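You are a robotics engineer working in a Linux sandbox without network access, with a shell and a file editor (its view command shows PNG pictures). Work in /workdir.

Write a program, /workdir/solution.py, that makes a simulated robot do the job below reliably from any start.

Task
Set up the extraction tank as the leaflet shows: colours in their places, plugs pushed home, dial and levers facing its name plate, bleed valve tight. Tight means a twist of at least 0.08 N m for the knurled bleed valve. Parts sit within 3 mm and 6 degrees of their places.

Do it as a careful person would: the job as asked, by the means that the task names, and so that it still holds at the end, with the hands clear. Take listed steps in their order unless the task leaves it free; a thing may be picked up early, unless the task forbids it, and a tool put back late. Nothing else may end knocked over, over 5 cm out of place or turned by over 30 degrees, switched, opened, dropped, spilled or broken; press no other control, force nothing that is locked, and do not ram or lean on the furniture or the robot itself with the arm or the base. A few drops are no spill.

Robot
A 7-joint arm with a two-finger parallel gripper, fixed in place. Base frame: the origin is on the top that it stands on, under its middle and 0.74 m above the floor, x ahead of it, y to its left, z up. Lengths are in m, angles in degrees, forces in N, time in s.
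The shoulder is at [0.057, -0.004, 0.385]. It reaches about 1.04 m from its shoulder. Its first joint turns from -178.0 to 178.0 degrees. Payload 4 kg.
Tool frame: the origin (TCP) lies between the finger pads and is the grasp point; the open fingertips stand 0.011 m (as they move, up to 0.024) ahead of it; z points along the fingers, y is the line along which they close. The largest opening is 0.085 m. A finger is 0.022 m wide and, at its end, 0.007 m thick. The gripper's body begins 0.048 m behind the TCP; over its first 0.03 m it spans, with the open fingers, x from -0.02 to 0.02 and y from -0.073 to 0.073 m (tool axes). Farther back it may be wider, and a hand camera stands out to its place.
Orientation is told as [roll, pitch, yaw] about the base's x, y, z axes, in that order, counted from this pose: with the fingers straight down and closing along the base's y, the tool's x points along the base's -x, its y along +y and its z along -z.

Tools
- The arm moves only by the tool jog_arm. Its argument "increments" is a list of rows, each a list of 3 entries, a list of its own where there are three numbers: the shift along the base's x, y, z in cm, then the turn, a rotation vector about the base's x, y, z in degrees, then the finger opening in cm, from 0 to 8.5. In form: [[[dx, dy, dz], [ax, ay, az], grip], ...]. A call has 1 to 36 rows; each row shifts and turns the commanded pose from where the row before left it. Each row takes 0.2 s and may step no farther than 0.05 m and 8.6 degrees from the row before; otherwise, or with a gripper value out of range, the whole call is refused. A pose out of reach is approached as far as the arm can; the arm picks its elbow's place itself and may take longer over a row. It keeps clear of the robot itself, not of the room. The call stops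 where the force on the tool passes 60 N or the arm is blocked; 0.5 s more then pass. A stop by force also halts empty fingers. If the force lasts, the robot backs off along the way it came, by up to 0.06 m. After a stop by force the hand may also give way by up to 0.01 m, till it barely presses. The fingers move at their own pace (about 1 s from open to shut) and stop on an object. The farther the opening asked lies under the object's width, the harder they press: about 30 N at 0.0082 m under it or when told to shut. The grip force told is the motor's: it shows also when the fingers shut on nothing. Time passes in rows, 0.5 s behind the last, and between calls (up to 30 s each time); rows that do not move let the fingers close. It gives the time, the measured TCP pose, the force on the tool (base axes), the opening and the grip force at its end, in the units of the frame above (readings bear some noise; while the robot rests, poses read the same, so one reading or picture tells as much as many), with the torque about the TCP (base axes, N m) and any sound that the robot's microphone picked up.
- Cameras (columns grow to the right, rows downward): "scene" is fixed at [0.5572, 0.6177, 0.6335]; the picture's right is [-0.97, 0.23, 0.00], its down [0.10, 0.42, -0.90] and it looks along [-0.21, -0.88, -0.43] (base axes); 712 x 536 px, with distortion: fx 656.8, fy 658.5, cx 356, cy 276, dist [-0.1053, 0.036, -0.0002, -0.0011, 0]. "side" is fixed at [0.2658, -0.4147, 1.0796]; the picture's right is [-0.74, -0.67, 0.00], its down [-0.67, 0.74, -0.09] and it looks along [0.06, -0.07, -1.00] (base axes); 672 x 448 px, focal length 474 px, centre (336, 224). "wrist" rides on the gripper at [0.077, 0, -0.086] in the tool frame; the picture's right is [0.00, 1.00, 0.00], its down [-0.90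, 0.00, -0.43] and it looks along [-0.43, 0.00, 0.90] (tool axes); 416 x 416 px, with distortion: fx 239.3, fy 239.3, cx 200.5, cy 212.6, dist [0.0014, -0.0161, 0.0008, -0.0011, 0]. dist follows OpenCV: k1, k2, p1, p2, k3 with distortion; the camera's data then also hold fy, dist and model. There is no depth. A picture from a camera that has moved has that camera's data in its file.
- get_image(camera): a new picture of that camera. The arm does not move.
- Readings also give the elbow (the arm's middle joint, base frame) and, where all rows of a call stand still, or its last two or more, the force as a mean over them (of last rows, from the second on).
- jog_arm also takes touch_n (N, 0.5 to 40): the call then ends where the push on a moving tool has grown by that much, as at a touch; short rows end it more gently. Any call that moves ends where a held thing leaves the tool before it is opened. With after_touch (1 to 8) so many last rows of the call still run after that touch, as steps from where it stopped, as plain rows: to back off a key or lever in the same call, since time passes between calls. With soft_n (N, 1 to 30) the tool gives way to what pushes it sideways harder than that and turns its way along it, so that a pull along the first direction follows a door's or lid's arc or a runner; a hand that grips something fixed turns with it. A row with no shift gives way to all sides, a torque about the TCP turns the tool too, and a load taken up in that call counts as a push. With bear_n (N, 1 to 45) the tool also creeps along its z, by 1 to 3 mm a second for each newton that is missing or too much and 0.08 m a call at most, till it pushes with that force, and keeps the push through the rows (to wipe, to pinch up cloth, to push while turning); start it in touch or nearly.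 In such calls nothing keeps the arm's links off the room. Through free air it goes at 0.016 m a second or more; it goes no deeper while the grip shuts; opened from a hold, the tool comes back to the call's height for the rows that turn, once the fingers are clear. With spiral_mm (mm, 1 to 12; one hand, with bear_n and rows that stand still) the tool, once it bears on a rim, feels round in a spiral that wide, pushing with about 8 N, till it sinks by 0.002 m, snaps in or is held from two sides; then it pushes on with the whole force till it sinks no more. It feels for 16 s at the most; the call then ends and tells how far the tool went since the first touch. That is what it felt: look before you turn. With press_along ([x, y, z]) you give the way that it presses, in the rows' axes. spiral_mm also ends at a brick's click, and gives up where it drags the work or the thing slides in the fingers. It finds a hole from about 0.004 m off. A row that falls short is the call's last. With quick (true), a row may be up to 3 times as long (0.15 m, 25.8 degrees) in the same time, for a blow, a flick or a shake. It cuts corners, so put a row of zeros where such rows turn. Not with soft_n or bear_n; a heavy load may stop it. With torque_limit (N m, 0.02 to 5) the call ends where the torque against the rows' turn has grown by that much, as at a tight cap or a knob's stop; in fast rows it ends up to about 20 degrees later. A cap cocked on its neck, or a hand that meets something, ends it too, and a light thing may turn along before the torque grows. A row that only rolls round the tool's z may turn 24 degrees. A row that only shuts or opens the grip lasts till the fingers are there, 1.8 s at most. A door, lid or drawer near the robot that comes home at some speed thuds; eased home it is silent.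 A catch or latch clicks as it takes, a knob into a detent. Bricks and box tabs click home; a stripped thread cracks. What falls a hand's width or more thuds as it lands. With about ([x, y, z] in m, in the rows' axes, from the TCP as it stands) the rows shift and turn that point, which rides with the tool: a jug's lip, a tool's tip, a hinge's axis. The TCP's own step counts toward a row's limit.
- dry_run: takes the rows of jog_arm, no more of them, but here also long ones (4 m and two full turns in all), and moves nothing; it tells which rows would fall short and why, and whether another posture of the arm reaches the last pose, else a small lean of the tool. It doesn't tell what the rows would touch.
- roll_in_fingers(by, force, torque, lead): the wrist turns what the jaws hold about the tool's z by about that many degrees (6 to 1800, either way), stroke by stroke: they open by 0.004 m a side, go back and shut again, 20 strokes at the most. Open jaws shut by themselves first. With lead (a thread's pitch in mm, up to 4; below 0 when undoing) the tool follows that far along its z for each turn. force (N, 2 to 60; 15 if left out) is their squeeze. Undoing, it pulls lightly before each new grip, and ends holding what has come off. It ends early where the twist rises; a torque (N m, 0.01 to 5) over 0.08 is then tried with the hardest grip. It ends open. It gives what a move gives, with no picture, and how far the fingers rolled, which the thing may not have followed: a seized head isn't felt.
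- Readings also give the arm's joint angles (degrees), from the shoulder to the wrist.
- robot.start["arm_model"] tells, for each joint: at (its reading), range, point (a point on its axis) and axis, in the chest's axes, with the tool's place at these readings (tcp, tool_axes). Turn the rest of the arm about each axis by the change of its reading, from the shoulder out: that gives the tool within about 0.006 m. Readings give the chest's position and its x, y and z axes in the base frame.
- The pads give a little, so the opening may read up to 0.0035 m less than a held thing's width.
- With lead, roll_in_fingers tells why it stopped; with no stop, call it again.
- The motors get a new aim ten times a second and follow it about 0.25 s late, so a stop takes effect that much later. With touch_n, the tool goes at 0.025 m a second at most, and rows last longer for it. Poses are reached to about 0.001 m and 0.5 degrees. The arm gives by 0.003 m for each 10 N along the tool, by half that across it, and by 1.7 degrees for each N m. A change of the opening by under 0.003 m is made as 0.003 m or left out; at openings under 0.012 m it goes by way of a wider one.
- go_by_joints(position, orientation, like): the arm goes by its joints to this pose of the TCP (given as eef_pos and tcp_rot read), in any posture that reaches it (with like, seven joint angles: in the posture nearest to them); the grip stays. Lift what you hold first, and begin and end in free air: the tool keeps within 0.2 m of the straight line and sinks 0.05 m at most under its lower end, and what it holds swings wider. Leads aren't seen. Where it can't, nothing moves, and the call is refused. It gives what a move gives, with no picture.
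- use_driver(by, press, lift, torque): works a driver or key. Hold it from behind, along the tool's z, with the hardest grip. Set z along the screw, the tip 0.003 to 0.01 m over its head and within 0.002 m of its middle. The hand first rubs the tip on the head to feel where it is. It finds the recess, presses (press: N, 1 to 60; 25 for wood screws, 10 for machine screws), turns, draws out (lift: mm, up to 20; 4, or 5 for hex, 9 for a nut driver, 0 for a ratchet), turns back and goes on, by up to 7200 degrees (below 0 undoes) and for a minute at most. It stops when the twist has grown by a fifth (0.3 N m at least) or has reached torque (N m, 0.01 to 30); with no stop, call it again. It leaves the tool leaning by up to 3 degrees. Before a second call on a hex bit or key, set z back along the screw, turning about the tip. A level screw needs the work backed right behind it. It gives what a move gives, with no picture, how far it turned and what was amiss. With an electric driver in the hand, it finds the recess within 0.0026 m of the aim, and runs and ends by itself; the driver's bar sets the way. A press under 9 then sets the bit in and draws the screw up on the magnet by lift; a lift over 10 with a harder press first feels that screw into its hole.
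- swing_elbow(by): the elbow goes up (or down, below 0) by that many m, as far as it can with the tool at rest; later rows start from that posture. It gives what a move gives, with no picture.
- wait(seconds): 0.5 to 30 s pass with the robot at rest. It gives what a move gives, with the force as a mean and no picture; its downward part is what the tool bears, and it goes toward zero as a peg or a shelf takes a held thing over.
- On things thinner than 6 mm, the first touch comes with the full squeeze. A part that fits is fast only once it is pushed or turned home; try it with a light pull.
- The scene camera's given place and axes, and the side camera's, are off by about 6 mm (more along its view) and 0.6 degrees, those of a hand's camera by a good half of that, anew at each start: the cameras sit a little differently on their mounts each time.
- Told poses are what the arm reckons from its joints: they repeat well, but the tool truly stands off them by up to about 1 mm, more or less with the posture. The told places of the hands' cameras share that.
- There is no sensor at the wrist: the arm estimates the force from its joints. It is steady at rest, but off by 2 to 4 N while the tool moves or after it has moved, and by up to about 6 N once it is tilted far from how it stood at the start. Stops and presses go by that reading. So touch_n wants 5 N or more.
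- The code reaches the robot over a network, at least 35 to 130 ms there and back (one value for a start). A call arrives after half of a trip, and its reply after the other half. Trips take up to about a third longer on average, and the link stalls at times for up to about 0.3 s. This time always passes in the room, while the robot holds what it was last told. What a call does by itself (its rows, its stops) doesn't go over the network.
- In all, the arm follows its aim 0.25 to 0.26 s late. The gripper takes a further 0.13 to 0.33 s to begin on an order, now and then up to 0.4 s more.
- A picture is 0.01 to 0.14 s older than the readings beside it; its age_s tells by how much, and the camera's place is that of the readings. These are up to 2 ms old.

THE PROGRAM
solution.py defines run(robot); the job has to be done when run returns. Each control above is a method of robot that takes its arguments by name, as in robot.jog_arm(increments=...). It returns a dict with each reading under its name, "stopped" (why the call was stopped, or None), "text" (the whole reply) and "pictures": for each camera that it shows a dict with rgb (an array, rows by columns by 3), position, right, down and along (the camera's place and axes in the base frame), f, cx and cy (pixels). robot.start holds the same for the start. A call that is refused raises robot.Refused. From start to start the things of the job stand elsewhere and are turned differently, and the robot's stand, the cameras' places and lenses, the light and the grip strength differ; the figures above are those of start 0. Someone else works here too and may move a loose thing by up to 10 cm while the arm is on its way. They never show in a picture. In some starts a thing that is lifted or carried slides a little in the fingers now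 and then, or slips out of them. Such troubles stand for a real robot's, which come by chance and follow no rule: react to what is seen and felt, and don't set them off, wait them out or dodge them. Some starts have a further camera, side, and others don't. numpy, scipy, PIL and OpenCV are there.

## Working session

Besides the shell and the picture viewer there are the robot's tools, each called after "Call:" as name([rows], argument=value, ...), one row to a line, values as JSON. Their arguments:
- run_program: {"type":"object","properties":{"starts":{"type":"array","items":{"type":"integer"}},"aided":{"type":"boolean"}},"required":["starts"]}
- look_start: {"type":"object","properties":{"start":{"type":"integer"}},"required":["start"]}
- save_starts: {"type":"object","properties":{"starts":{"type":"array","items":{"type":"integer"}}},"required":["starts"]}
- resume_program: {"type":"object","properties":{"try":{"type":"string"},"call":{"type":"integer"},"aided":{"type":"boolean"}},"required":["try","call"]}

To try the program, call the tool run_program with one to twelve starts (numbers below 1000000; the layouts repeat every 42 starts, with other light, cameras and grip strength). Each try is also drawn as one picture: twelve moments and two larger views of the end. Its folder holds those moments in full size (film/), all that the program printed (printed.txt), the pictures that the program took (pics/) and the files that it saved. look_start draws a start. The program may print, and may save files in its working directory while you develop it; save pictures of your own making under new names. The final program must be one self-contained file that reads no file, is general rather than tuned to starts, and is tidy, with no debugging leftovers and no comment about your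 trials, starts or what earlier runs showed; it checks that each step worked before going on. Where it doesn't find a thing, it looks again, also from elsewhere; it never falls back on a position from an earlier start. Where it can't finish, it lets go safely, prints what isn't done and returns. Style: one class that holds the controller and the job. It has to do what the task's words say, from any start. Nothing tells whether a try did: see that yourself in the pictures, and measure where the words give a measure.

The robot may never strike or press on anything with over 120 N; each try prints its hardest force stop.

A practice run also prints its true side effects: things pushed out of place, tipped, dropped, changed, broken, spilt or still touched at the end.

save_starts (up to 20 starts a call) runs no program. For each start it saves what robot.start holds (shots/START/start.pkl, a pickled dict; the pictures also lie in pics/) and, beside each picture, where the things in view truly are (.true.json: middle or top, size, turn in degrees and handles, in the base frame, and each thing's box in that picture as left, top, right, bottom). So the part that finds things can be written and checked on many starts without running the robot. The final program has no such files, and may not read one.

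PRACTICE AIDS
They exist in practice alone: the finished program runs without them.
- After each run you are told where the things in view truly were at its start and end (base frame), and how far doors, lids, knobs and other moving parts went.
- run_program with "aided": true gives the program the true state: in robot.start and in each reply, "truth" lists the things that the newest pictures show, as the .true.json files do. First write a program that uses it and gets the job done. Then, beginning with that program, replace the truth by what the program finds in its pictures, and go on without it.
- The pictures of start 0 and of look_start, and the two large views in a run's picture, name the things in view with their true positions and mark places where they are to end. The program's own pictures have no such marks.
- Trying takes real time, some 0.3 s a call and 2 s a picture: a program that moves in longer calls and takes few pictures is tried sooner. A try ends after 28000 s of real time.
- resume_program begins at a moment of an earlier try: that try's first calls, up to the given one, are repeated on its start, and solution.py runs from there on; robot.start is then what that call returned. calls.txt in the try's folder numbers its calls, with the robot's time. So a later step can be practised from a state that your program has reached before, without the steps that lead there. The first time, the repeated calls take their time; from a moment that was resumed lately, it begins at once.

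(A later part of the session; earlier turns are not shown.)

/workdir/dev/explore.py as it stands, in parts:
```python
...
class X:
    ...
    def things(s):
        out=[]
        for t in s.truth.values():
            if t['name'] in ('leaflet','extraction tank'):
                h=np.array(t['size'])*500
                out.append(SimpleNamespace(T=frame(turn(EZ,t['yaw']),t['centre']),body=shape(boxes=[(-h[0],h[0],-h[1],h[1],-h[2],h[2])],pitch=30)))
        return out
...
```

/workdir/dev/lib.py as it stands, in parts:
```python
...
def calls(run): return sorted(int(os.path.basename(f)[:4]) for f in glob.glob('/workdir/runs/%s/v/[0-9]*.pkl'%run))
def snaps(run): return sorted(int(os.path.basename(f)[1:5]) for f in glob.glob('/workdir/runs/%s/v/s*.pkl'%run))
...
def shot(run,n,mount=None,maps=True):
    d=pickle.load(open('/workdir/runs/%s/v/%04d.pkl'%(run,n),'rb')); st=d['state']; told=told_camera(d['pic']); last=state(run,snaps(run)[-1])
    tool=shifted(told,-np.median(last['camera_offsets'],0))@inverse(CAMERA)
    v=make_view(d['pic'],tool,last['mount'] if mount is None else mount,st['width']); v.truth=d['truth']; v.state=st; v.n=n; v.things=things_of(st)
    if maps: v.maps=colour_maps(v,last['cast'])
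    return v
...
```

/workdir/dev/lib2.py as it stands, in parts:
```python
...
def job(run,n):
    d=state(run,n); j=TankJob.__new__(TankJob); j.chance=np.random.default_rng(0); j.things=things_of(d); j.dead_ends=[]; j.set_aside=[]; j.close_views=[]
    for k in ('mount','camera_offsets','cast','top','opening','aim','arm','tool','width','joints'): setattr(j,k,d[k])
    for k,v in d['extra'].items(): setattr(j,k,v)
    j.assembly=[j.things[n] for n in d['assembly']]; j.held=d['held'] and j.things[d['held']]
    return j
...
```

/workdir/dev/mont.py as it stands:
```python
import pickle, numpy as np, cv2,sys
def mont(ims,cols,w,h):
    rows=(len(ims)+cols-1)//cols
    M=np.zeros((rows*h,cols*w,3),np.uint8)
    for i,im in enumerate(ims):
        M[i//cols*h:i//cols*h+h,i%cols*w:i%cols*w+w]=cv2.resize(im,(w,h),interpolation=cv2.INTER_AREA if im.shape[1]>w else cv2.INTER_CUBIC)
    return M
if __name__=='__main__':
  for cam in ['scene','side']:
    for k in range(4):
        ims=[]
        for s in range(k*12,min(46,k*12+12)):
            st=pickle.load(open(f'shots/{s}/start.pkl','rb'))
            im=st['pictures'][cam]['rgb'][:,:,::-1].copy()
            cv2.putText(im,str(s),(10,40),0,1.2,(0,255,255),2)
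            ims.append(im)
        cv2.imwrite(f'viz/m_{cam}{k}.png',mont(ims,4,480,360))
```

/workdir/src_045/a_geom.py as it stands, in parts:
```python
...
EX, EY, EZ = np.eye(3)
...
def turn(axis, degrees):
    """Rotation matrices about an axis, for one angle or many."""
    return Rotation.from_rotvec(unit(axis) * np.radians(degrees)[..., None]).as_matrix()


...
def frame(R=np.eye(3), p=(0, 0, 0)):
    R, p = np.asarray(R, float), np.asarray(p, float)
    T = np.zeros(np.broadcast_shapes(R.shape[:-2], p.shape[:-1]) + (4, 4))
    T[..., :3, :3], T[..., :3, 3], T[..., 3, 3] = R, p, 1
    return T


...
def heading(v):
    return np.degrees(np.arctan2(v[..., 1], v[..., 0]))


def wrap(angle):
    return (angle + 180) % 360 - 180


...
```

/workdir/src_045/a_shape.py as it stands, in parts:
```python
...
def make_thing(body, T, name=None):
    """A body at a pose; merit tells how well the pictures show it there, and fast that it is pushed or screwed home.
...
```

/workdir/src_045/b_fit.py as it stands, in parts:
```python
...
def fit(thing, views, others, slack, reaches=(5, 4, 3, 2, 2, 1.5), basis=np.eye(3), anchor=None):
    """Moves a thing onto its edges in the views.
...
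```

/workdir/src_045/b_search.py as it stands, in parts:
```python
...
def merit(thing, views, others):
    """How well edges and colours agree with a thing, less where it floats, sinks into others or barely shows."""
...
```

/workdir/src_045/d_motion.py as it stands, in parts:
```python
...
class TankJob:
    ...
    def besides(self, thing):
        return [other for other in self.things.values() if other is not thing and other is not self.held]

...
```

```bash
cd /workdir; cat dev/lib.py; cat dev/mk.sh; ls dev/*.py | tr '\n' ' '; cat dev/spy.py 2>/dev/null | head -120; ls runs | tail -50 | tr '\n' ' '
```

```text
import pickle,sys,glob,os,time
for f in sorted(glob.glob('/workdir/src/*.py')):
    exec(compile(open(f).read(),f,'exec')) if os.path.basename(f)[0] in 'abc' else None
np.set_printoptions(precision=4,suppress=True,linewidth=200)
sys.path.insert(0,'/workdir/dev')
from mont import mont
def overlay(v,things,centre=None,half=None,size=480,mask=False,gamma=0.7):
    im=(255*(np.clip(v.image[:,:,::-1],0,255)/255.)**gamma).astype(np.uint8)
    if centre is None: c=(v.lens.size-1)/2; half=max(v.lens.size)/2
    else: c=project(v,np.array(centre)[None])[0]
    k=size/(2*half); M=np.array([[k,0,size/2-k*c[0]],[0,k,size/2-k*c[1]]])
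    im=cv2.warpAffine(im,M,(size,size),flags=cv2.INTER_CUBIC)
    if mask:
        m=cv2.warpAffine(v.free,M,(size,size)); cv2.drawContours(im,cv2.findContours(m,cv2.RETR_LIST,cv2.CHAIN_APPROX_NONE)[0],-1,(255,0,0),1)
    for t in things:
        P,_=outline(t.body,spot(inverse(t.T),v.T[:3,3])); P=P[visible(v,t,[o for o in things if o is not t],P)]
        for u in project(v,carry(t.T,P))@M[:,:2].T+M[:,2]:
            cv2.circle(im,(int(u[0]*8),int(u[1]*8)),6 if k>2 else 3,(255,0,255),-1,cv2.LINE_AA,3)
    return im
def ortho(v,T,hx,hy,k):
    X,Y=np.meshgrid(np.arange(-hx,hx,1/k),np.arange(hy,-hy,-1/k))
    P=carry(T,np.stack([X,Y,0*X],-1).reshape(-1,3)*MM).reshape(X.shape+(3,))
    return (255*(sample(v.image,project(v,P))[:,:,::-1]/255.)**.6).astype(np.uint8)
RUNS=sorted(glob.glob('/workdir/runs/009*')+glob.glob('/workdir/runs/010*'),key=lambda r:int(r.split('start')[1]))
def load(r):
    S=[s for s in pickle.load(open(r+'/shots.pkl','rb')) if s['cam']=='wrist']
    tools=[frame(Rotation.from_euler('xyz',s['rot'],degrees=True).as_matrix()@DOWN,s['eef']) for s in S]
    off=np.median([told_camera(s['pic'])[:3,3]-spot(t,CAMERA[:3,3]) for s,t in zip(S,tools)],0)
    V=[]
    for s in S:
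        v=make_view(s['pic'],shifted(told_camera(s['pic']),-off)@inverse(CAMERA),CAMERA,s['width']); v.told=v.T; v.tag=s["tag"]; v.truth=s['truth']; V.append(v)
    return V
def truth_of(V):
    out={}
    for v in V:
        for t in v.truth or []:
            k=t['name']
            if k=='white stopcock':
                k=next((n for n,o in out.items() if 'stopcock' in n and np.linalg.norm(np.subtract(o['centre'],t['centre']))<0.008),'white stopcock %d'%sum('white stopcock' in n for n in out))
            out.setdefault(k,t)
    return out
def things_of(d):
    out={}
    for n,(T,h,m) in d['things'].items():
        if n=='leaflet' and T[2,2]>0.9: T=T@frame(turn(EX,63.3),[0,-0.096,0])
        t=out[n]=make_thing({**BODIES,'stand':STAND,'wall':WALL,'unseen':UNSEEN}[n],T,n); t.in_hand=h; t.merit=m
    return out
def calls(run): return sorted(int(os.path.basename(f)[:4]) for f in glob.glob('/workdir/runs/%s/v/[0-9]*.pkl'%run))
def snaps(run): return sorted(int(os.path.basename(f)[1:5]) for f in glob.glob('/workdir/runs/%s/v/s*.pkl'%run))
def state(run,n): return pickle.load(open('/workdir/runs/%s/v/s%04d.pkl'%(run,n),'rb'))
def shot(run,n,mount=None,maps=True):
    d=pickle.load(open('/workdir/runs/%s/v/%04d.pkl'%(run,n),'rb')); st=d['state']; told=told_camera(d['pic']); last=state(run,snaps(run)[-1])
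    tool=shifted(told,-np.median(last['camera_offsets'],0))@inverse(CAMERA)
    v=make_view(d['pic'],tool,last['mount'] if mount is None else mount,st['width']); v.truth=d['truth']; v.state=st; v.n=n; v.things=things_of(st)
    if maps: v.maps=colour_maps(v,last['cast'])
    return v
def after(run,n):
    """things as known after picture n"""
    c=[k for k in calls(run) if k>n]; s=[k for k in snaps(run) if k>=n]
    if s and (not c or s[0]<c[0]): return things_of(state(run,s[0]))
    return things_of(pickle.load(open('/workdir/runs/%s/v/%04d.pkl'%(run,c[0]),'rb'))['state'])
def label(im,t): cv2.putText(im,str(t),(4,16),0,.55,(0,0,255),1,cv2.LINE_AA); return im
#!/bin/bash
cd /workdir; cat src/*.py dev/spy.py $@ > solution.py; python -c "import ast;ast.parse(open('solution.py').read())" && python -m pyflakes solution.py 2>/dev/null | grep -v "imported\|redefinition"; true
dev/base.py dev/calib_small.py dev/collect.py dev/dims.py dev/dims2.py dev/dims3.py dev/edit.py dev/explore.py dev/ins.py dev/leaf.py dev/lib.py dev/lib2.py dev/models.py dev/mont.py dev/moves.py dev/rep.py dev/show.py dev/spy.py dev/survey.py dev/t1.py dev/t10.py dev/t11.py dev/t12.py dev/t13.py dev/t14.py dev/t15.py dev/t16.py dev/t17.py dev/t18.py dev/t19.py dev/t2.py dev/t20.py dev/t21.py dev/t22.py dev/t23.py dev/t24.py dev/t25.py dev/t26.py dev/t27.py dev/t28.py dev/t29.py dev/t3.py dev/t30.py dev/t31.py dev/t32.py dev/t33.py dev/t34.py dev/t35.py dev/t36.py dev/t37.py dev/t38.py dev/t39.py dev/t4.py dev/t40.py dev/t41.py dev/t42.py dev/t43.py dev/t44.py dev/t45.py dev/t46.py dev/t47.py dev/t48.py dev/t49.py dev/t5.py dev/t50.py dev/t51.py dev/t52.py dev/t6.py dev/t7.py dev/t8.py dev/t9.py dev/t_big.py dev/t_cal.py dev/t_he.py dev/t_moves.py dev/t_plate.py dev/t_reach.py dev/t_reach2.py dev/t_scene.py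 dev/t_small.py dev/truth.py dev/x1.py dev/x_probe.py 

import pickle,time,traceback,os
np.set_printoptions(precision=1,suppress=True,linewidth=200)
import re
def brief(t):
    t=re.sub(r'; the commanded pose (is now the measured one|now lies on the row.s line, as far along as the tool got)','',t)
    for a,b in (('the force on the tool changed by as much as was asked','TOUCH'),('it sank and bears again, or is held from two sides','SANK'),('the tool went since the first touch','went'),('stopped in row','stop'),('mean force','mF')): t=t.replace(a,b)
    return t[:300]
class Spy:
    def __init__(s,r,n=0): s.r=r; s.start=r.start; s.Refused=r.Refused; s.n=n; s.log=open('log.txt','w'); s.last=r.start; s.truth=[]; s.job=None; os.makedirs('v',exist_ok=True)
    def say(s,*a): print(*a,file=s.log,flush=True)
    def __getattr__(s,n):
        def f(**kw):
            try: r=getattr(s.r,n)(**kw)
            except s.Refused as e: s.say('REFUSED',n,np.round(s.last['joint angles']),np.round(kw.get('like',0))); raise
            s.n+=1
            if r.get('truth'): s.truth=r['truth']
            if 'eef_pos' in r:
                s.last=r
                if n=='go_by_joints' and np.linalg.norm(np.subtract(kw['position'],r['eef_pos']))>0.005: s.say('  OFF',s.n,np.subtract(r['eef_pos'],kw['position'])*1000,np.array(kw['like']),np.array(r['joint angles']),brief(r['text'].split('\n')[0]))
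                if n!='go_by_joints' or r['stopped']:
                    o=' '.join('%s=%s'%(k[:5],v) for k,v in kw.items() if k not in('increments','press_along','position','orientation','like'))
                    d=np.sum([q[0] for q in kw['increments']],0)*10 if 'increments' in kw else ''
                    extra=[l for l in r['text'].split('\n') if not l.startswith(('clock','eef_pos','tcp_rot','wrist_','width','grip_f','joint','elbow','chest','truth'))]
                    s.say('    %d %.0fs'%(s.n,r['clock']),n[:4],d,o or '','p',np.array(r['eef_pos'])*1000,'F',np.array(r['wrist_force']),'M',np.array(r['wrist_torque'])*100,'w%.1f g%.0f'%(r['width']*1000,r['grip_force']),brief(' '.join(extra)))
            if n=='roll_in_fingers': s.say('    ROLL',{k:v for k,v in r.items() if k not in ('pictures','text','truth','joint angles','elbow','chest position','chest axes')})
            if n=='get_image':
                pickle.dump(dict(pic=r['pictures'][kw['camera']],truth=r.get('truth'),state=snapshot(s.job,True)),open('v/%04d.pkl'%s.n,'wb'))
            return r
        return f
def snapshot(j,light=False):
    return dict(things={n:(t.T,t.in_hand,t.merit) for n,t in j.things.items()},mount=j.mount,camera_offsets=list(j.camera_offsets),cast=j.cast,top=None if light else j.top,assembly=[t.name for t in j.assembly],held=j.held and j.held.name,opening=j.opening,aim=j.aim,tool=j.tool,width=j.width,joints=j.joints,arm=j.arm,fast=[n for n,t in j.things.items() if t.fast],extra={},grip=j.held and (j.held.imprint and dict(points=j.held.imprint.points,tangents=j.held.imprint.tangents),j.held.hung))
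def restore(j,d):
    j.things={n:make_thing({**BODIES,'stand':STAND,'wall':WALL,'unseen':UNSEEN}[n],T,n) for n,(T,h,m) in d['things'].items()}
    for n,(T,h,m) in d['things'].items(): j.things[n].in_hand=h; j.things[n].merit=m
    for n in d.get('fast',()): j.things[n].fast=True
    j.assembly=[j.things[n] for n in d['assembly']]; j.held=d['held'] and j.things[d['held']]
    for k in ('mount','camera_offsets','cast','top','opening','aim'): setattr(j,k,d[k])
    if d.get('grip') and d['grip'][0]: j.held.imprint=SimpleNamespace(**{**vars(j.held.body),**d['grip'][0],'boxes':[],'rods':[]}); j.held.hung=d['grip'][1]
TRUE={'board':'cartridge board','tank':'extraction tank','lid':'teal tank lid','rack':'white tube rack','gauge':'vacuum gauge','valve':'knurled bleed valve'}
def true_error(spy,t):
    w=t.name.split(); key=TRUE.get(t.name) or ('white stopcock' if w[0]=='stopcock' else w[0]+(' collection tube' if w[-1]=='tube' else ' sorbent cartridge'))
    c=[q for q in spy.truth if q['name']==key]
    if not c: return ''
    mid=spot(t.T,(t.body.corners.min(0)+t.body.corners.max(0))/2); q=min(c,key=lambda q:np.linalg.norm(mid-q['centre']))
    return 'err %s tilt %.0f/%s yaw %.1f/%s'%((mid-q['centre'])*1000,between(t.T[:3,2],EZ),q['tilt'],heading(t.T[:3,0]),q['yaw'])
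def traced(name,before=None,after=None):
    f=getattr(TankJob,name)
    def g(j,*a,**k):
        if before: before(j,*a,**k)
        r=f(j,*a,**k)
        if after: after(j,r,*a,**k)
        return r
    setattr(TankJob,name,g)
def snap(j,tag):
    j.robot.say('SNAP',j.robot.n,tag,'cpu %.0f'%time.process_time()); pickle.dump(snapshot(j),open('v/s%04d.pkl'%j.robot.n,'wb'))
def describe(j,m,t,*a):
    if m is None: return j.robot.say(' choose none')
    t=m.thing; a=t.T@m.grip; b=goals_of(m.site)[m.goal]@m.grip
    j.robot.say(' choose',t.name,'flat'*m.hold.flat,'->',m.site.base.name if m.site.base else 'ground','cost %.1f w%.1f pick%.0f place%.0f cam%s'%(m.cost,m.hold.width/MM,between(a[:3,2],-EZ),between(b[:3,2],-EZ),'+' if b[2,0]>0 else '-'),'tip',spot(m.grip,[0,0,finger_reach(m.hold.width)])/MM)
traced('search',after=lambda j,r,n,v,*a,**k:j.robot.say('  search',j.robot.n,n,len(v),r,'%.2f'%j.things[n].merit if r else '',true_error(j.robot,j.things[n]) if r else ''))
traced('confirm',after=lambda j,r,t,v:j.robot.say('  confirm',j.robot.n,t.name,len(v),r,'%.2f'%t.merit,true_error(j.robot,t)))
traced('calibrate_on_board',after=lambda j,r,v:j.robot.say('  mount',(inverse(CAMERA)@j.mount)[:3,3]/MM,rotvec((inverse(CAMERA)@j.mount)[:3,:3]).round(2).tolist(),len(r),true_error(j.robot,j.things['board'])))
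traced('look_at',after=lambda j,r,*a,**k:r or j.robot.say('  LOOK FAILED',a[:2]))
traced('travel',after=lambda j,r,*a,**k:r or j.robot.say('  TRAVEL FAILED'))
traced('look_closely',before=lambda j,t:snap(j,'locate '+t.name))
traced('hunt',before=lambda j,n:j.robot.say(' HUNT',n))
traced('choose',after=describe)
traced('way_down',after=lambda j,m:(j.robot.say(' WAYDOWN'),describe(j,m,None)))
traced('grasp',after=lambda j,r,*a:j.robot.say(' take',r))
traced('shove',before=lambda j,t:snap(j,'shove'),after=lambda j,r,*a:j.robot.say(' shove',r))
traced('sits_at',after=lambda j,r,t,s:j.robot.say(' sits_at',t.name,r,'%.2f'%t.merit,true_error(j.robot,t),'yaw off %.1f'%wrap(heading(t.T[:3,0])-heading(goals_of(s)[0,:3,0]))))
traced('lower',before=lambda j,m:(snap(j,'lower'),j.robot.say('  goal',j.tool_for(m)[:3,3]/MM),pickle.dump((m.grip,m.hold,m.goal,m.site.frames,(m.site.depth,m.site.sinks),m.site.push,m.site.screwed,m.site.base and m.site.base.name),open('v/m%04d.pkl'%j.robot.n,'wb'))))
traced('touch_down',after=lambda j,r,*a:j.robot.say('  peck %.1f'%(r/MM)))
traced('drag',before=lambda j,t,c:j.robot.say(' DRAG',t.name,rotvec(c[:3,:3]),(spot(c,t.T[:3,3])-t.T[:3,3])/MM))
traced('memorise_load',after=lambda j,r:j.robot.say('  grip',j.robot.n,len(j.held.imprint.points),true_error(j.robot,j.held)))
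traced('install',before=lambda j,n,s:snap(j,'install '+n))
traced('look_over',after=lambda j,r:(snap(j,'over'),j.robot.say('FINAL',final_errors(j))))
def final_errors(j):
    T={}
    for cam in ('scene',):
        for q in j.robot.truth+(j.robot.r.get_image(camera=cam).get('truth') or []): T[q['name'],tuple(np.round(q['centre'],2))]=q
    T=list(T.values()); tk=[q for q in T if q['name']=='extraction tank']
    if not tk: return ''
    out=[]; tk=tk[0]; F=frame(turn(EZ,tk['yaw']),[*tk['centre'][:2],0]); F=F@frame(turn(EZ,180*(F[:3,0]@j.things['tank'].T[:3,0]<0))); L=F@frame(p=[0,0,.065])
    for n,s in j.sites().items():
        t=j.things[n]; w=n.split(); key=TRUE.get(n) or ('white stopcock' if w[0]=='stopcock' else w[0]+(' collection tube' if w[-1]=='tube' else ' sorbent cartridge'))
        G={'tank':F,'rack':F@frame(p=[0,0,.01]),'lid':L}[s.base.name]@s.frames[0]; mid=spot(G,(t.body.corners.min(0)+t.body.corners.max(0))/2); c=[q for q in T if q['name']==key]
        if not c: continue
        q=min(c,key=lambda q:np.linalg.norm(mid-q['centre'])); a=0 if t.body.round else wrap(q['yaw']-heading(F[:3,0])); a=(a+90)%180-90 if n=='rack' else a
        out.append('%s %.1f/%d'%(w[0][0]+w[-1][:2],np.linalg.norm(mid-q['centre'])/MM,round(a))+('t%d'%q['tilt'] if q['tilt']>1 else ''))
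    return ' '.join(out)
traced('put',after=lambda j,r,*a,**k:j.robot.say(' put',r))
def b5(j,t,v): j._t=t.T
traced('touch_up',before=b5,after=lambda j,r,t,v:j.robot.say('  touch_up',t.name,(t.T-j._t)[:2,3]/MM,'sup %.2f'%support(t,v,j.besides(t)),true_error(j.robot,t)))
def b4(j): j._h=j.held.in_hand
traced('check_load',before=b4,after=lambda j,r:j.robot.say('  load',j.robot.n,'%.2f'%j.held.merit,'slid',(spot(j.held.in_hand,j.held.body.middle)-spot(j._h,j.held.body.middle))/MM,rotvec(j.held.in_hand[:3,:3]@j._h[:3,:3].T),true_error(j.robot,j.held)))
def resumed(robot,run,call):
    spy=Spy(robot,call); arm=pickle.load(open('/workdir/runs/%s/v/s%04d.pkl'%(run,call),'rb'))
    robot.start.setdefault('arm_model',None)
    j=TankJob.__new__(TankJob); j.robot=spy; spy.job=j; j.arm=arm['arm']; j.chance=np.random.default_rng(0); restore(j,arm); j.dead_ends=[]; j.faults=[]; j.set_aside=[]; j.laid=False; j.touches=j.balks=0; j.force=0; j.close_views=[]; j.tool,j.width,j.joints=arm['tool'],arm['width'],arm['joints']
    m=None; p='/workdir/runs/%s/v/m%04d.pkl'%(run,call)
    if os.path.exists(p):
        g,w,goal,fr,depth,push,screwed,base=pickle.load(open(p,'rb')); j.held.hold=w; m=SimpleNamespace(grip=g,hold=w,goal=goal,site=make_site(base and j.things[base],fr,*depth,0,push,screwed))
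    return j,m
def loud(name):
    f=getattr(TankJob,name)
    def g(j):
        try: return f(j)
        except Exception: j.robot.say(traceback.format_exc()); raise
    setattr(TankJob,name,g)
for _n in ('survey','assemble','look_over'): loud(_n)
def guarded(j,f):
    try: f()
    except Exception: j.robot.say(traceback.format_exc()); print(traceback.format_exc().strip().split('\n')[-1][-100:])
    snap(j,'end')
def run(robot):
    spy=Spy(robot); j=spy.job=TankJob(spy); guarded(j,j.work)
039_start127 039_start130 039_start133 039_start137 039_start139 039_start143 039_start147 039_start160 039_start161 039_start162 039_start163 040_start170 040_start171 040_start173 040_start174 040_start176 040_start177 040_start178 040_start180 040_start182 040_start183 040_start184 040_start195 041_start186 041_start187 041_start188 041_start190 041_start191 041_start192 041_start193 041_start194 041_start196 041_start197 041_start198 041_start216 042_start193 043_start193 044_start193 045_start210 045_start235 045_start241 045_start242 045_start243 045_start248 045_start249 045_start250 045_start251 045_start5003 045_start77712 045_start900020 
```

```bash
cd /workdir; python - <<'E'
import cv2,numpy as np
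t=[]
for i in (602,611,614,616,621,626,629,642):
    im=cv2.imread(f'runs/045_start77712/pics/{i}_wrist.png'); cv2.putText(im,str(i),(4,18),0,.6,(0,255,255),2); t.append(im)
cv2.imwrite('dev/m.png',np.vstack([np.hstack(t[:4]),np.hstack(t[4:])]))
E
grep -h "sits_at stopcock" runs/039*/log.txt runs/04[01]*/log.txt | awk '{print $4,$5,$NF}' | sort -k3 -g | awk '{printf "%s/%s/%s  ",$1,$2,$3}'; echo; grep -c . runs/041_start186/log.txt; grep -n -B6 -A2 "sits_at stopcock 1" runs/041_start186/log.txt | cut -c1-200; grep -h "DRAG" runs/039*/log.txt runs/04[01]*/log.txt | cut -c1-80
```

```text
False/1.07/-2.6  True/1.05/-1.1  True/0.93/-0.9  True/1.05/-0.9  True/1.13/-0.9  True/0.96/-0.8  True/0.96/-0.8  True/1.07/-0.8  True/0.96/-0.7  True/0.92/-0.5  True/1.00/-0.5  True/1.00/-0.5  True/1.03/-0.4  True/1.04/-0.4  True/0.86/-0.3  True/0.91/-0.3  True/0.95/-0.3  True/0.95/-0.3  True/0.99/-0.3  True/1.00/-0.3  True/1.08/-0.3  True/0.94/-0.2  True/0.95/-0.2  True/0.96/-0.2  True/0.97/-0.2  True/0.97/-0.2  True/0.99/-0.2  True/0.99/-0.2  True/1.01/-0.2  True/0.92/-0.1  True/0.96/-0.1  True/0.96/-0.1  True/0.97/-0.1  True/0.98/-0.1  True/0.99/-0.1  True/0.99/-0.1  True/1.00/-0.1  True/1.00/-0.1  True/1.09/-0.1  True/1.11/-0.1  True/0.87/0.0  True/0.89/0.0  True/0.90/-0.0  True/0.94/-0.0  True/0.94/-0.0  True/1.01/-0.0  True/1.01/0.0  True/1.11/0.0  True/1.13/-0.0  True/0.98/0.1  True/1.00/0.1  True/1.02/0.1  True/1.08/0.1  True/1.10/0.1  True/1.11/0.1  True/0.84/0.2  True/0.86/0.2  True/0.90/0.2  True/0.91/0.2  True/0.92/0.2  True/0.95/0.2  True/0.95/0.2  True/0.96/0.2  True/0.97/0.2  True/1.00/0.2  True/1.02/0.2  True/1.03/0.2  True/1.06/0.2  True/1.06/0.2  True/1.09/0.2  True/0.94/0.3  True/0.98/0.3  True/1.10/0.3  True/0.73/0.4  True/0.89/0.4  True/0.94/0.4  True/0.94/0.4  True/1.01/0.4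  True/1.10/0.4  True/1.02/0.5  True/1.04/0.5  True/1.10/0.5  True/0.91/0.6  True/0.96/0.6  True/0.97/0.6  True/0.98/0.6  True/1.00/0.6  True/1.11/0.7  True/0.87/0.8  True/0.99/0.8  True/1.09/0.8  True/0.89/0.9  True/0.96/0.9  True/0.98/0.9  True/0.99/0.9  True/0.89/1.0  True/0.92/1.0  True/1.04/1.0  True/1.03/1.1  True/0.99/1.5  
1035
780-    693 1442s jog_ [ 0.  0. 40.]  p [ 595.5 -251.3  175.3] F [ 0.5 -0.9  0. ] M [ 11.   6. -27.] w21.6 g0 
781-    694 1443s jog_ [0. 0. 0.]  p [ 595.5 -251.2  174.2] F [ 0.7 -0.7  0.7] M [  0.   1. -10.] w85.3 g0 mF: [0.68, -0.74, 0.58]
782- put True
783-SNAP 694 locate stopcock 1 cpu 279
784-  confirm 699 stopcock 1 2 True 1.03 
785-  touch_up lid [0.5 0.5] sup 0.70 
786: sits_at stopcock 1 True 0.94  yaw off 0.3
787-SNAP 699 install stopcock 2 cpu 280
788-SNAP 699 locate stopcock 2 cpu 280
```

View /workdir/dev/m.png

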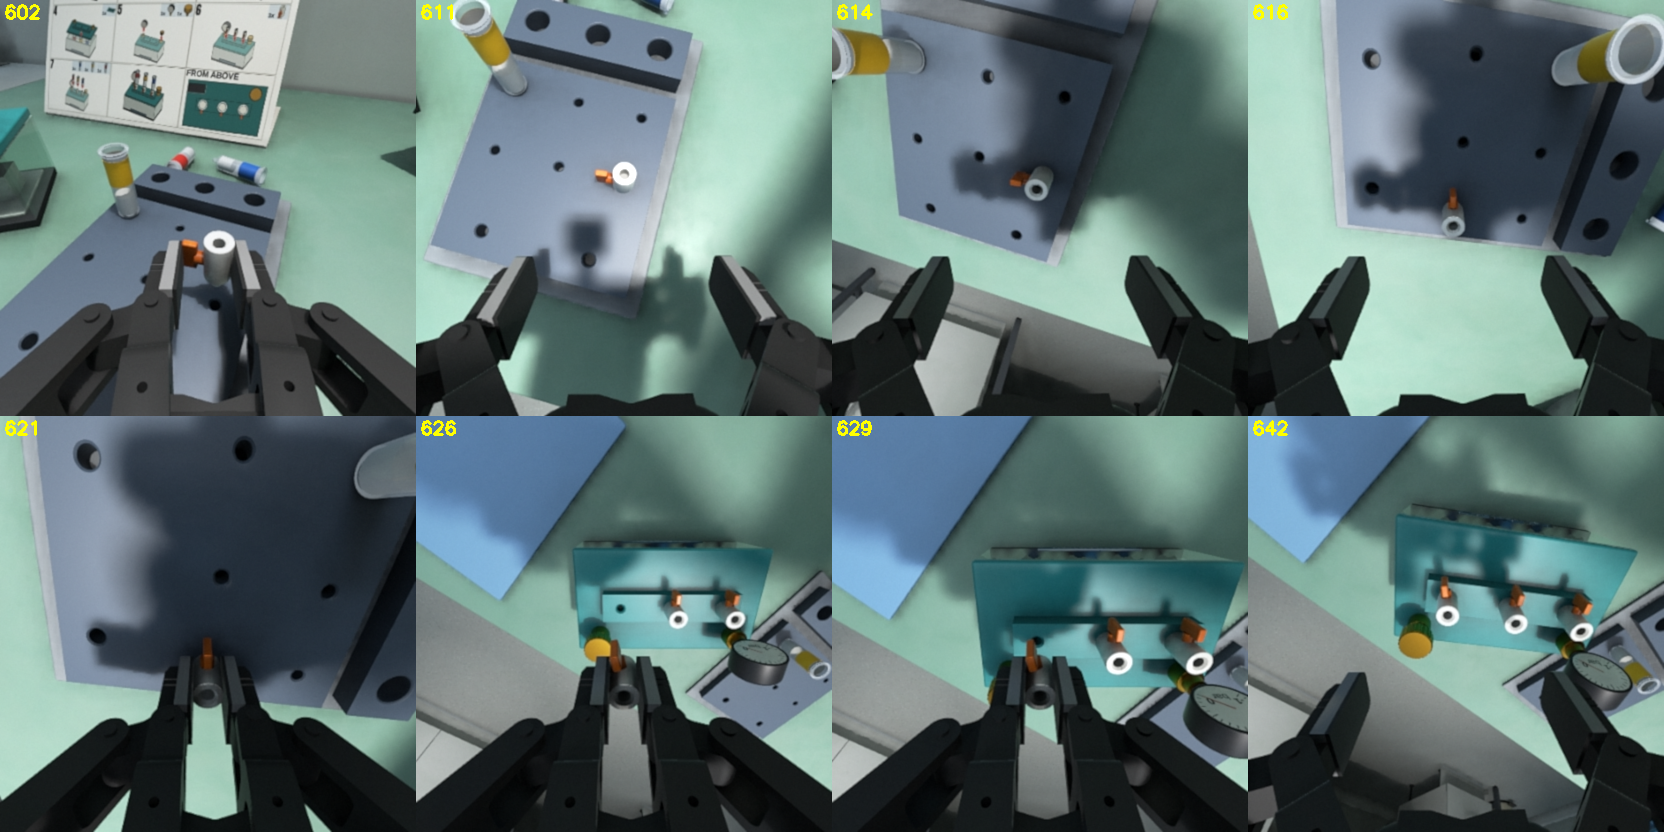

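```bash
cd /workdir; nproc; cat > dev/t60.py <<'E'
exec(open('/workdir/dev/lib2.py').read())
import re
from multiprocessing import Pool
def cases(run):
    L=open(f'runs/{run}/log.txt').read().split('\n'); out=[]
    for i,l in enumerate(L):
        m=re.match(r' sits_at (stopcock \d|gauge) True',l)
        if m:
            n=next(int(re.match(r'  confirm (\d+)',q).group(1)) for q in L[i::-1] if q.startswith('  confirm'))
            out.append((run,n,m.group(1)))
    return out
def scanA(goal,body,views,others,slack,reaches,yaws):
    T=[]
    for a in yaws:
        t=make_thing(body,goal@frame(turn(EZ,a))); fit(t,views,others,slack,reaches); t.merit=merit(t,views,others); T.append(t)
    b=max(T,key=lambda t:t.merit); return wrap(heading(b.T[:3,0])-heading(goal[:3,0])),b.merit,T
def one(c):
    run,n,name=c; pics=[k for k in calls(run) if k<=n][-2:]; views=[shot(run,k) for k in pics]; j=job(run,n) if n in snaps(run) else None
    if j is None: return None
    th=j.things[name]; goal=th.T; others=j.besides(th); r=[]
    for off in (0,13,-9):
        g=goal@frame(turn(EZ,off))
        for slack,reaches in (([.1,.1,.1,.1,.1,3],(2,2)),([.6,.6,.3,.1,.1,6],(3,2,2))):
            y,m,T=scanA(g,th.body,views,others,slack,reaches,range(-32,33,8)); r.append(y+off)
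    return c,r,m
if __name__=='__main__':
    C=[c for r in sorted(glob.glob('runs/039*')+glob.glob('runs/04[01]*')) for c in cases(os.path.basename(r))]
    with Pool(4) as p: R=[x for x in p.map(one,C) if x]
    pickle.dump(R,open('dev/t60.pkl','wb'))
    for kind in ('stop','gaug'):
        A=np.array([r for c,r,m in R if c[2].startswith(kind)]); print(kind,len(A),'std',A.std(0).round(1),'max',np.abs(A).max(0).round(1))
    for c,r,m in R:
        if np.abs(r).max()>3: print(c,np.round(r,1),'%.2f'%m)
E
export OMP_NUM_THREADS=1 OPENBLAS_NUM_THREADS=1; time python dev/t60.py
```

```text
2
stop 99 std [1.2 0.8 1.6 0.9 1.1 1. ] max [5.4 3.1 3.8 2.4 5.  3.3]
gaug 33 std [0.3 0.5 1.3 1.4 0.4 0.6] max [1.5 1.8 3.8 3.3 1.4 1.8]
('039_start130', 320, 'gauge') [ 0.   0.3 -1.9  3.2 -0.6 -0.2] 0.85
('039_start143', 701, 'stopcock 3') [1.  1.3 2.8 2.1 3.5 2.5] 1.07
('039_start147', 551, 'stopcock 1') [-4.1 -2.4 -2.2 -1.2 -1.  -2.6] 1.01
('039_start163', 458, 'stopcock 1') [-4.6 -0.  -2.2 -0.9 -1.3 -0.3] 0.95
('039_start163', 601, 'stopcock 2') [-4.5  0.5 -2.8 -0.3 -5.   0.3] 0.76
('040_start170', 292, 'gauge') [ 0.1  0.3  3.8  3.3 -1.3 -1.4] 0.77
('040_start171', 531, 'stopcock 3') [5.4 0.9 3.8 2.4 4.9 2.9] 0.97
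('040_start173', 504, 'stopcock 2') [0.6 2.7 2.6 1.8 3.5 2.3] 0.92
('040_start173', 635, 'stopcock 3') [1.1 3.1 2.4 2.3 0.7 2.7] 1.04
('040_start183', 343, 'stopcock 1') [-4.6 -3.  -2.9 -2.4 -1.6 -3.3] 1.09
('041_start191', 400, 'gauge') [1.5 1.8 3.4 2.8 0.7 1.5] 0.83
('041_start192', 336, 'gauge') [ 0.   0.1 -2.1  3.3 -0.9 -0.4] 0.84
('041_start198', 627, 'stopcock 3') [1.  1.  2.5 0.5 3.2 0.8] 0.97
real	2m13.247s
user	4m18.837s
sys	0m1.943s
```

```bash
cd /workdir; cat dev/x1.py; sed -n 1,175p src/c_plan.py; grep -n "def shape" -A22 src/a_shape.py; grep -l DRAG runs/*/log.txt | head -20 | xargs grep -H DRAG | cut -c1-120
```

```text
def run(robot):
    j,m=resumed(robot,'041_start193',82); d=pickle.load(open('/workdir/runs/041_start193/v/0106.pkl','rb'))['state']; top=j.top; restore(j,d); j.top=top; j.aim=None; j.robot.n=104; j.note(robot.start)
    def f():
        j.hunt('rack')
        for _ in range(2):
            if j.things['rack'].T[2,2]>0.95: break
            j.shove(j.things['rack'])
    guarded(j,f)


# ---------------------------------------------------------------- choosing grips

WIDE = 0.085
FREE = 0.024          # round the hand while it travels
GAP = 4 * MM          # between a pad and a part while the fingers go round it
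SNUG = [0.1, 0.2, 0.2, 0.2, 0.1, 0.2]     # slack of a part's pose in the fingers
LOST = 0.33           # a held part that shows no better than this has moved in the fingers
PECKS = np.concatenate([radius * turn(EZ, np.arange(0, 360, step)) @ EX
                        for radius, step in ((0, 360), (1.9 * MM, 60), (3.7 * MM, 36))])


@lru_cache(None)
def finger_planes(width):
    """The faces (blocks, 6, 4) of the finger on the tool's +y side."""
    planes = [np.unique(ConvexHull(block).equations.round(7), axis=0) for block in hand_blocks(width)[1:10:2]]
    return np.array([np.resize(p, (6, 4)) for p in planes], np.float32)


def hand_room(poses, width, things):
    """How near the hand comes to the things at each of many poses; it may come nearer to the table."""
    width = round(width, 3)
    balls = placed(hand_balls(width), poses).astype(np.float32)
    room = np.minimum(clearance(balls, things, False), clearance(balls, []) + GAP)
    edges = [carry(t.T, t.body.points[::2 if t.body.small else 1]) for t in things
             if np.linalg.norm(poses[:, :3, 3] - middle_of(t), axis=1).min() < t.body.size + 0.06]
    if edges:
        local = carry(inverse(poses).astype(np.float32), np.concatenate(edges).astype(np.float32))
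        local[..., 1] = np.abs(local[..., 1])
        near = np.all(np.abs(local - [0, width / 2 + 0.015, -0.02]) < [0.022, 0.028, 0.052], -1)
        planes = finger_planes(width)
        depth = np.einsum("nk,bfk->nbf", local[near], planes[..., :3]) + planes[..., 3]
        np.minimum.at(room, np.nonzero(near)[0], depth.max(2).min(1))
    return room


def above_table(poses, width):
    """The tool poses, raised as far as it takes to keep the fingertips off the table."""
    lowest = carry(poses, hand_blocks(width)[:4].reshape(-1, 3))[..., 2].min(-1)
    return shifted(poses, np.maximum(-lowest, 0)[..., None] * EZ)


def grips(thing, hold):
    """Tool poses in a thing's frame that take it by a hold as it lies, and how poor each grip is."""
    down = -thing.T[2, :3]
    if hold.closing is not None:
        lines = np.array([hold.closing, -hold.closing])
    else:
        lines = turn(EZ, np.arange(0, 360, 15)) @ (EX if stands(thing) else unit(np.cross(EZ, down)))
    steepest = 0.9 if not thing.body.small else 0.55 if stands(thing) else 0.25 if hold.flat else 0.35
    lines = lines[np.abs(lines @ down) < steepest]
    if hold.flat:
        lines = unit(lines - np.outer(lines @ down, down))[:2 * (abs(down[2]) < 0.15)]
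    if not len(lines):
        return np.zeros((0, 4, 4)), np.zeros(0)
    plumb = -EZ if stands(thing) else down
    ahead = plumb - (lines @ plumb)[:, None] * lines
    tilts = np.arange(-60, 61, 15 if thing.body.small else 5)
    R = (axes(ahead, np.cross(lines, ahead))[:, None] @ turn(EY, tilts)).reshape(-1, 1, 1, 3, 3)
    tip, centre = finger_reach(hold.width), hold.contacts.mean(0)
    anchors = hold.contacts[spread_out(hold.contacts, -np.linalg.norm(hold.contacts - centre, axis=1),
                                       (3.5 if thing.body.small else 7.5) * MM, 24)]
    depths = np.array([-1, 2, 4, 7, 11, 16] if thing.body.small else [1, 3, 5, 7]) * MM
    offsets = field(np.array([0, -7, 7] if hold.closing is EZ else [0]) * MM, 0, tip - depths)
    poses = frame(R, anchors[:, None] - (R @ offsets[..., None])[..., 0]).reshape(-1, 4, 4)
    poses = inverse(thing.T) @ above_table(thing.T @ poses, hold.width)
    keys = np.c_[poses[:, :3, 3] / (2 * MM), poses[:, :3, 1:3].reshape(-1, 6) * 50]
    poses = poses[np.unique(keys.round(), axis=0, return_index=True)[1]]
    local = carry(inverse(poses).astype(np.float32), hold.contacts.astype(np.float32))
    inside = np.minimum(np.minimum(0.011 - np.abs(local[..., 0]), tip - local[..., 2]), local[..., 2] - tip + 0.03)
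    share = (inside > 0.5 * MM) / np.maximum((inside > 0.5 * MM).sum(1, keepdims=True), 1)
    pinch = share @ hold.contacts
    length = np.sqrt(12 * np.maximum(share @ np.sum(hold.contacts ** 2, 1) - np.sum(pinch ** 2, 1), 0))
    local = carry(inverse(poses).astype(np.float32), thing.body.points[::8].astype(np.float32))
    buried = np.max((tip - local[..., 2]) * (np.abs(local[..., 0]) < 0.014), 1)
    costs = (hold.cost + 1.2 * np.maximum(17 - length / MM, 0) + 2 * np.maximum(5.5 - inside.max(1) / MM, 0)
             + (0.06 if thing.body.small else 0.25) * np.linalg.norm(pinch - thing.body.middle, axis=1) / MM
             + 0.4 * np.maximum(buried / MM - 24, 0)
             + 0.3 * np.abs(between(poses[:, :3, 1], down) - 90) * (not stands(thing)))
    sure = (length > min(3.5 * MM, np.ptp(hold.contacts, axis=0).max())) & (inside.max(1) > 3.2 * MM)
    return poses[sure], costs[sure]


def tightness(room):
    """The cost of little room for the hand; without room it is past all others."""
    cost = 4 * np.maximum(GAP - 0.2 * MM - room, 0) / MM + np.maximum(8 - room / MM, 0) / 4
    return np.where(room > 0.4 * MM, cost, 999)


def awkwardness(arm, poses, weight):
    """The cost of leaning the tool; out of reach it is past all others."""
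    tilt = between(poses[..., :3, 2], -EZ)
    return np.where(in_reach(arm, poses) & (tilt < 77), weight * tilt + 0.3 * np.maximum(tilt - 48, 0), 999)


def make_site(base, frames, depth=0.0, sinks=0.0, costs=0.0, push=False, screwed=False):
    """Where a thing may go: poses in the frame of a base (or the robot's), each so deep in a hole.

    A thing that has found the hole sinks below its rim by more than sinks under a light touch.
    """
    frames = np.reshape(frames, (-1, 4, 4))
    return SimpleNamespace(base=base, frames=frames, depth=depth, sinks=sinks, costs=np.zeros(len(frames)) + costs,
                           push=push, screwed=screwed)


def goals_of(site):
    return site.frames if site.base is None else site.base.T @ site.frames


def all_round(frames, step=15):
    return (np.reshape(frames, (-1, 1, 4, 4)) @ frame(turn(EZ, np.arange(0, 360, step)))).reshape(-1, 4, 4)


def room_to_take(thing, picks, width, others):
    """The least room that the hand has as it comes down round a thing to each of many poses."""
    opening = width + 2 * GAP
    room = hand_room(picks, opening, [thing, *others])
    for rise, opening, things in ((0, width + MM, [thing]), (0.015, opening, others), (0.035, opening, others)):
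        ok = room > 0
        if ok.any():
            found = hand_room(shifted(picks[ok], rise * EZ), opening, things)
            room[ok] = np.minimum(room[ok], found if rise else np.sign(found))
    return room


def promising(totals, worst, test):
    """Pairs of a grip and a goal with their costs, sampled so as to avoid grips and goals that test badly."""
    totals, doubts, found = totals.copy(), np.random.default_rng(0).uniform(0, 3, totals.shape), []
    for _ in range(5):
        first = np.argsort(totals + doubts, axis=None)[:50]
        i, j = np.unravel_index(first[totals.flat[first] < worst], totals.shape)
        if len(i):
            costs = test(i, j)
            found += zip(totals[i, j] + costs, i, j)
            totals[i, j] = 999
            for row in np.unique(i):
                doubts[row] += min(costs[i == row].min(), 10) / 2
            for column in np.unique(j):
                doubts[:, column] += min(costs[j == column].min(), 10) / 4
    return sorted(found)


def best_move(arm, thing, site, others, worst, strain):
    """The best way to take a thing to a site with room for the hand, or None if all cost more than the worst.

    A thing that is held keeps its grip. strain gives the cost of the arm's posture at a tool pose.
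    """
    goals, best, held = goals_of(site), None, thing.in_hand is not None
    for hold in [thing.hold] if held else thing.body.holds:
        poses, costs = (inverse(thing.in_hand)[None], np.zeros(1)) if held else grips(thing, hold)
        costs = costs + awkwardness(arm, thing.T @ poses, 0.05) + 30 * (site.push and not hold.firm)
        if site.screwed:
            costs[between(poses[:, :3, 2], -EZ) + np.linalg.norm(poses[:, :2, 3], axis=1) / MM > 1 + 4 * held] = 999
        keep = np.argsort(costs)[:min(np.sum(costs < worst), 300000 // len(goals))]
        poses, picks = poses[keep], thing.T @ poses[keep]
        places = goals @ poses[:, None]
        turned = 3 - np.einsum("nmij,nij->nm", places[..., :3, :3], picks[:, :3, :3])
        pairs = costs[keep, None] + site.costs + awkwardness(arm, places, 0.15) + 0.7 * turned
        order, strains = np.argsort(pairs.min(1, initial=999))[:2400], {}
        for chunk in np.split(order, np.arange(40, len(order), 40)):
            chunk = chunk[pairs[chunk].min(1, initial=999) < worst - 3]
            if not len(chunk):
                break
            totals = pairs[chunk]
            if not held:
                totals += tightness(room_to_take(thing, picks[chunk], hold.width, others))[:, None]
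            for cost, i, j in promising(totals, worst - 1, lambda i, j: tightness(
                    hand_room(places[chunk[i], j], hold.width + GAP, others))):
                i = chunk[i]
                if cost < worst - 1 and i not in strains:
                    strains[i] = 0 if held else strain(picks[i])
                if cost + strains.get(i, 999) < worst - 1:
                    cost += strains[i] + strain(places[i, j])
                    if cost < worst:
56:def shape(boxes=(), rods=(), holes=(), lines=(), glass=(), patches=(), pitch=1.5, **facts):
57-    """A body made of coloured boxes and rods, with holes (x, y, floor, top, radius), lines and patches."""
58-    body = SimpleNamespace(
59-        boxes=np.array([b[:6] for b in boxes], float).reshape(-1, 3, 2) * MM,
60-        glass=np.array(glass, float).reshape(-1, 3, 2) * MM,
61-        holes=np.array(holes, float).reshape(-1, 5) * MM,
62-        rods=[(np.array(a) * MM, np.array(b) * MM, r * MM) for a, b, r, _ in rods], pitch=pitch * MM, **facts)
63-    rings = [(np.array([x, y, top]), EZ, r) for x, y, _, top, r in holes]
64-    rings += [(np.array(end), unit(np.subtract(b, a)), r) for a, b, r, _ in rods for end in (a, b)]
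65-    points, tangents = [], []
66-    for a, b in list(lines) + [line for box in boxes for line in box_lines(box[:6])]:
67-        points.append(stations(a, b, pitch))
68-        tangents.append(np.tile(unit(np.subtract(b, a)), (len(points[-1]), 1)))
69-    for centre, axis, r in rings:
70-        angle = stations([0], [2 * np.pi], min(pitch, 2.0) / r)
71-        a, b = across(axis)
72-        points.append(centre + r * (np.cos(angle) * a + np.sin(angle) * b))
73-        tangents.append(np.cos(angle) * b - np.sin(angle) * a)
74-    body.points, body.tangents = np.concatenate(points) * MM, np.concatenate(tangents)
75-    body.middle = (body.points.min(0) + body.points.max(0)) / 2
76-    body.size = np.linalg.norm(body.points - body.middle, axis=1).max()
77-    extent = np.concatenate([body.points, *np.swapaxes(body.glass, 1, 2)])
78-    body.corners = field(*zip(extent.min(0), extent.max(0)))
runs/028_start9/log.txt: DRAG stopcock 2 [0.  0.  5.2] [-0.  0.  0.]
```

```bash
cd /workdir; grep -A24 DRAG runs/028_start9/log.txt | cut -c1-170; cat dev/edit.py; for r in 041_start186 041_start187 041_start188 041_start190 041_start191 041_start192 041_start194 041_start196 041_start197 041_start198 041_start216; do echo $r $(grep -n "SNAP.*install \(gauge\|valve\|stopcock [123]\|red cart\)" runs/$r/log.txt | awk '{print $2}' | tr '\n' ' '); done
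```

```text
 DRAG stopcock 2 [0.  0.  5.2] [-0.  0.  0.]
  confirm 445 stopcock 2 3 True 1.03 err [0.  0.6 1.1] tilt 4/4 yaw -118.4/-119.0
    446 1107s jog_ [0. 0. 0.]  p [588.6 367.5 176.4] F [-0.7  0.9 -0.3] M [-24. -12.  19.] w22.3 g0 mF: [-0.71, 0.83, -0.31]
    447 1108s jog_ [  0.9  -1.7 -34.8]  p [589.6 365.4 141.2] F [-0.2  0.8 -1.5] M [-21. -14.   3.] w22.3 g0 
    448 1110s jog_ [  0.3  -0.8 -15. ] touch=10 p [589.4 364.8 126.2] F [-0.9  0.1  2. ] M [-14. -19.  15.] w22.3 g0 
    449 1111s jog_ [0. 0. 0.]  p [589.5 365.1 126.5] F [-0.7  0.2  1.3] M [-15. -17.  14.] w14.4 g24 mF: [-0.76, 0.23, 1.25]
  grip 450 51 err [0.2 0.3 1.2] tilt 4/4 yaw -118.3/-119.0
 take True
    451 1112s jog_ [-0.2 -0.1  0. ]  p [589.3 365.  126.5] F [0.4 0.6 0.5] M [-23. -26.  19.] w14.4 g24 
    452 1114s jog_ [0. 0. 0.]  p [589.3 365.  126.5] F [0.1 1.1 0.3] M [-24. -25.  19.] w21.6 g0 mF: [0.2, 1.04, 0.39]
    453 1115s jog_ [ 0.  0. 10.]  p [589.8 365.1 136.3] F [-0.6 -0.4 -1.2] M [  0. -26.   9.] w21.6 g0 
    454 1116s jog_ [ 0.  0. 40.]  p [589.4 365.1 176.6] F [-0.3  0.3 -0.7] M [ -1. -12.   4.] w21.6 g0 
    455 1118s jog_ [0. 0. 0.]  p [589.2 365.3 176. ] F [-0.2  0.1 -0.9] M [  0. -10.   5.] w84.7 g0 mF: [-0.26, 0.05, -0.94]
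SNAP 455 locate stopcock 2 cpu 251
  confirm 460 stopcock 2 2 True 1.05 err [-0.1 -0.1  0.9] tilt 3/4 yaw -113.7/-114.0
  touch_up lid [ 0.5 -0.2] sup 0.55 err [-0.3  0.6  0. ] tilt 0/0 yaw -113.1/-113.0
 sits_at stopcock 2 True 1.05 err [-0.1 -0.1  0.9] tilt 3/4 yaw -113.7/-114.0 yaw off -0.7
SNAP 460 install stopcock 3 cpu 252
SNAP 460 locate stopcock 3 cpu 252
  confirm 465 stopcock 3 2 True 1.18 err [ 0.2 -0.3 -0.1] tilt 91/90 yaw 112.3/98.0
  touch_up board [-0.5 -0.6] sup 0.49 err [ 0.3 -1.1 -0. ] tilt 0/0 yaw 180.0/180.0
 choose stopcock 3  -> ground cost 30.4 w35.0 pick1 place0 cam+ tip [-3.6  7.2 17.5]
  confirm 467 stopcock 3 3 True 1.23 err [ 0.3 -0.3 -0.2] tilt 90/90 yaw 109.9/98.0
    468 1164s jog_ [0. 0. 0.]  p [399.3 441.5  77.1] F [ 1.2  0.6 -0.7] M [-23.   3.  -6.] w43.2 g0 mF: [1.06, 0.67, -0.77]
    469 1165s jog_ [  0.2  -0.3 -35. ]  p [399.3 441.5  41.4] F [-0.7  0.4  0.2] M [ -5. -16.   8.] w43.2 g0 
def sub(p,*pairs):
    s=open(p).read()
    for a,b in pairs:
        assert s.count(a)==1,(p,a,s.count(a))
        s=s.replace(a,b)
    open(p,'w').write(s)
def span(p,a,b,new):
    s=open(p).read(); i=s.index(a); k=s.index(b,i) if b else len(s); open(p,'w').write(s[:i]+new+s[k:])
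041_start186 256 569 606 699 749 786
041_start187 211 910 943 1046 1097 1136
041_start188 234 341 375 462 551 589
041_start190 256 289 321 481 565 646
041_start191 213 400 433 533 628 661
041_start192 303 336 368 451 551 634
041_start194 263 322 354 400 489 586
041_start196 231 293 325 409 510 614
041_start197 275 349 382 529 577 630
041_start198 217 252 298 388 496 627
041_start216 242 320 353 406 506 558
```

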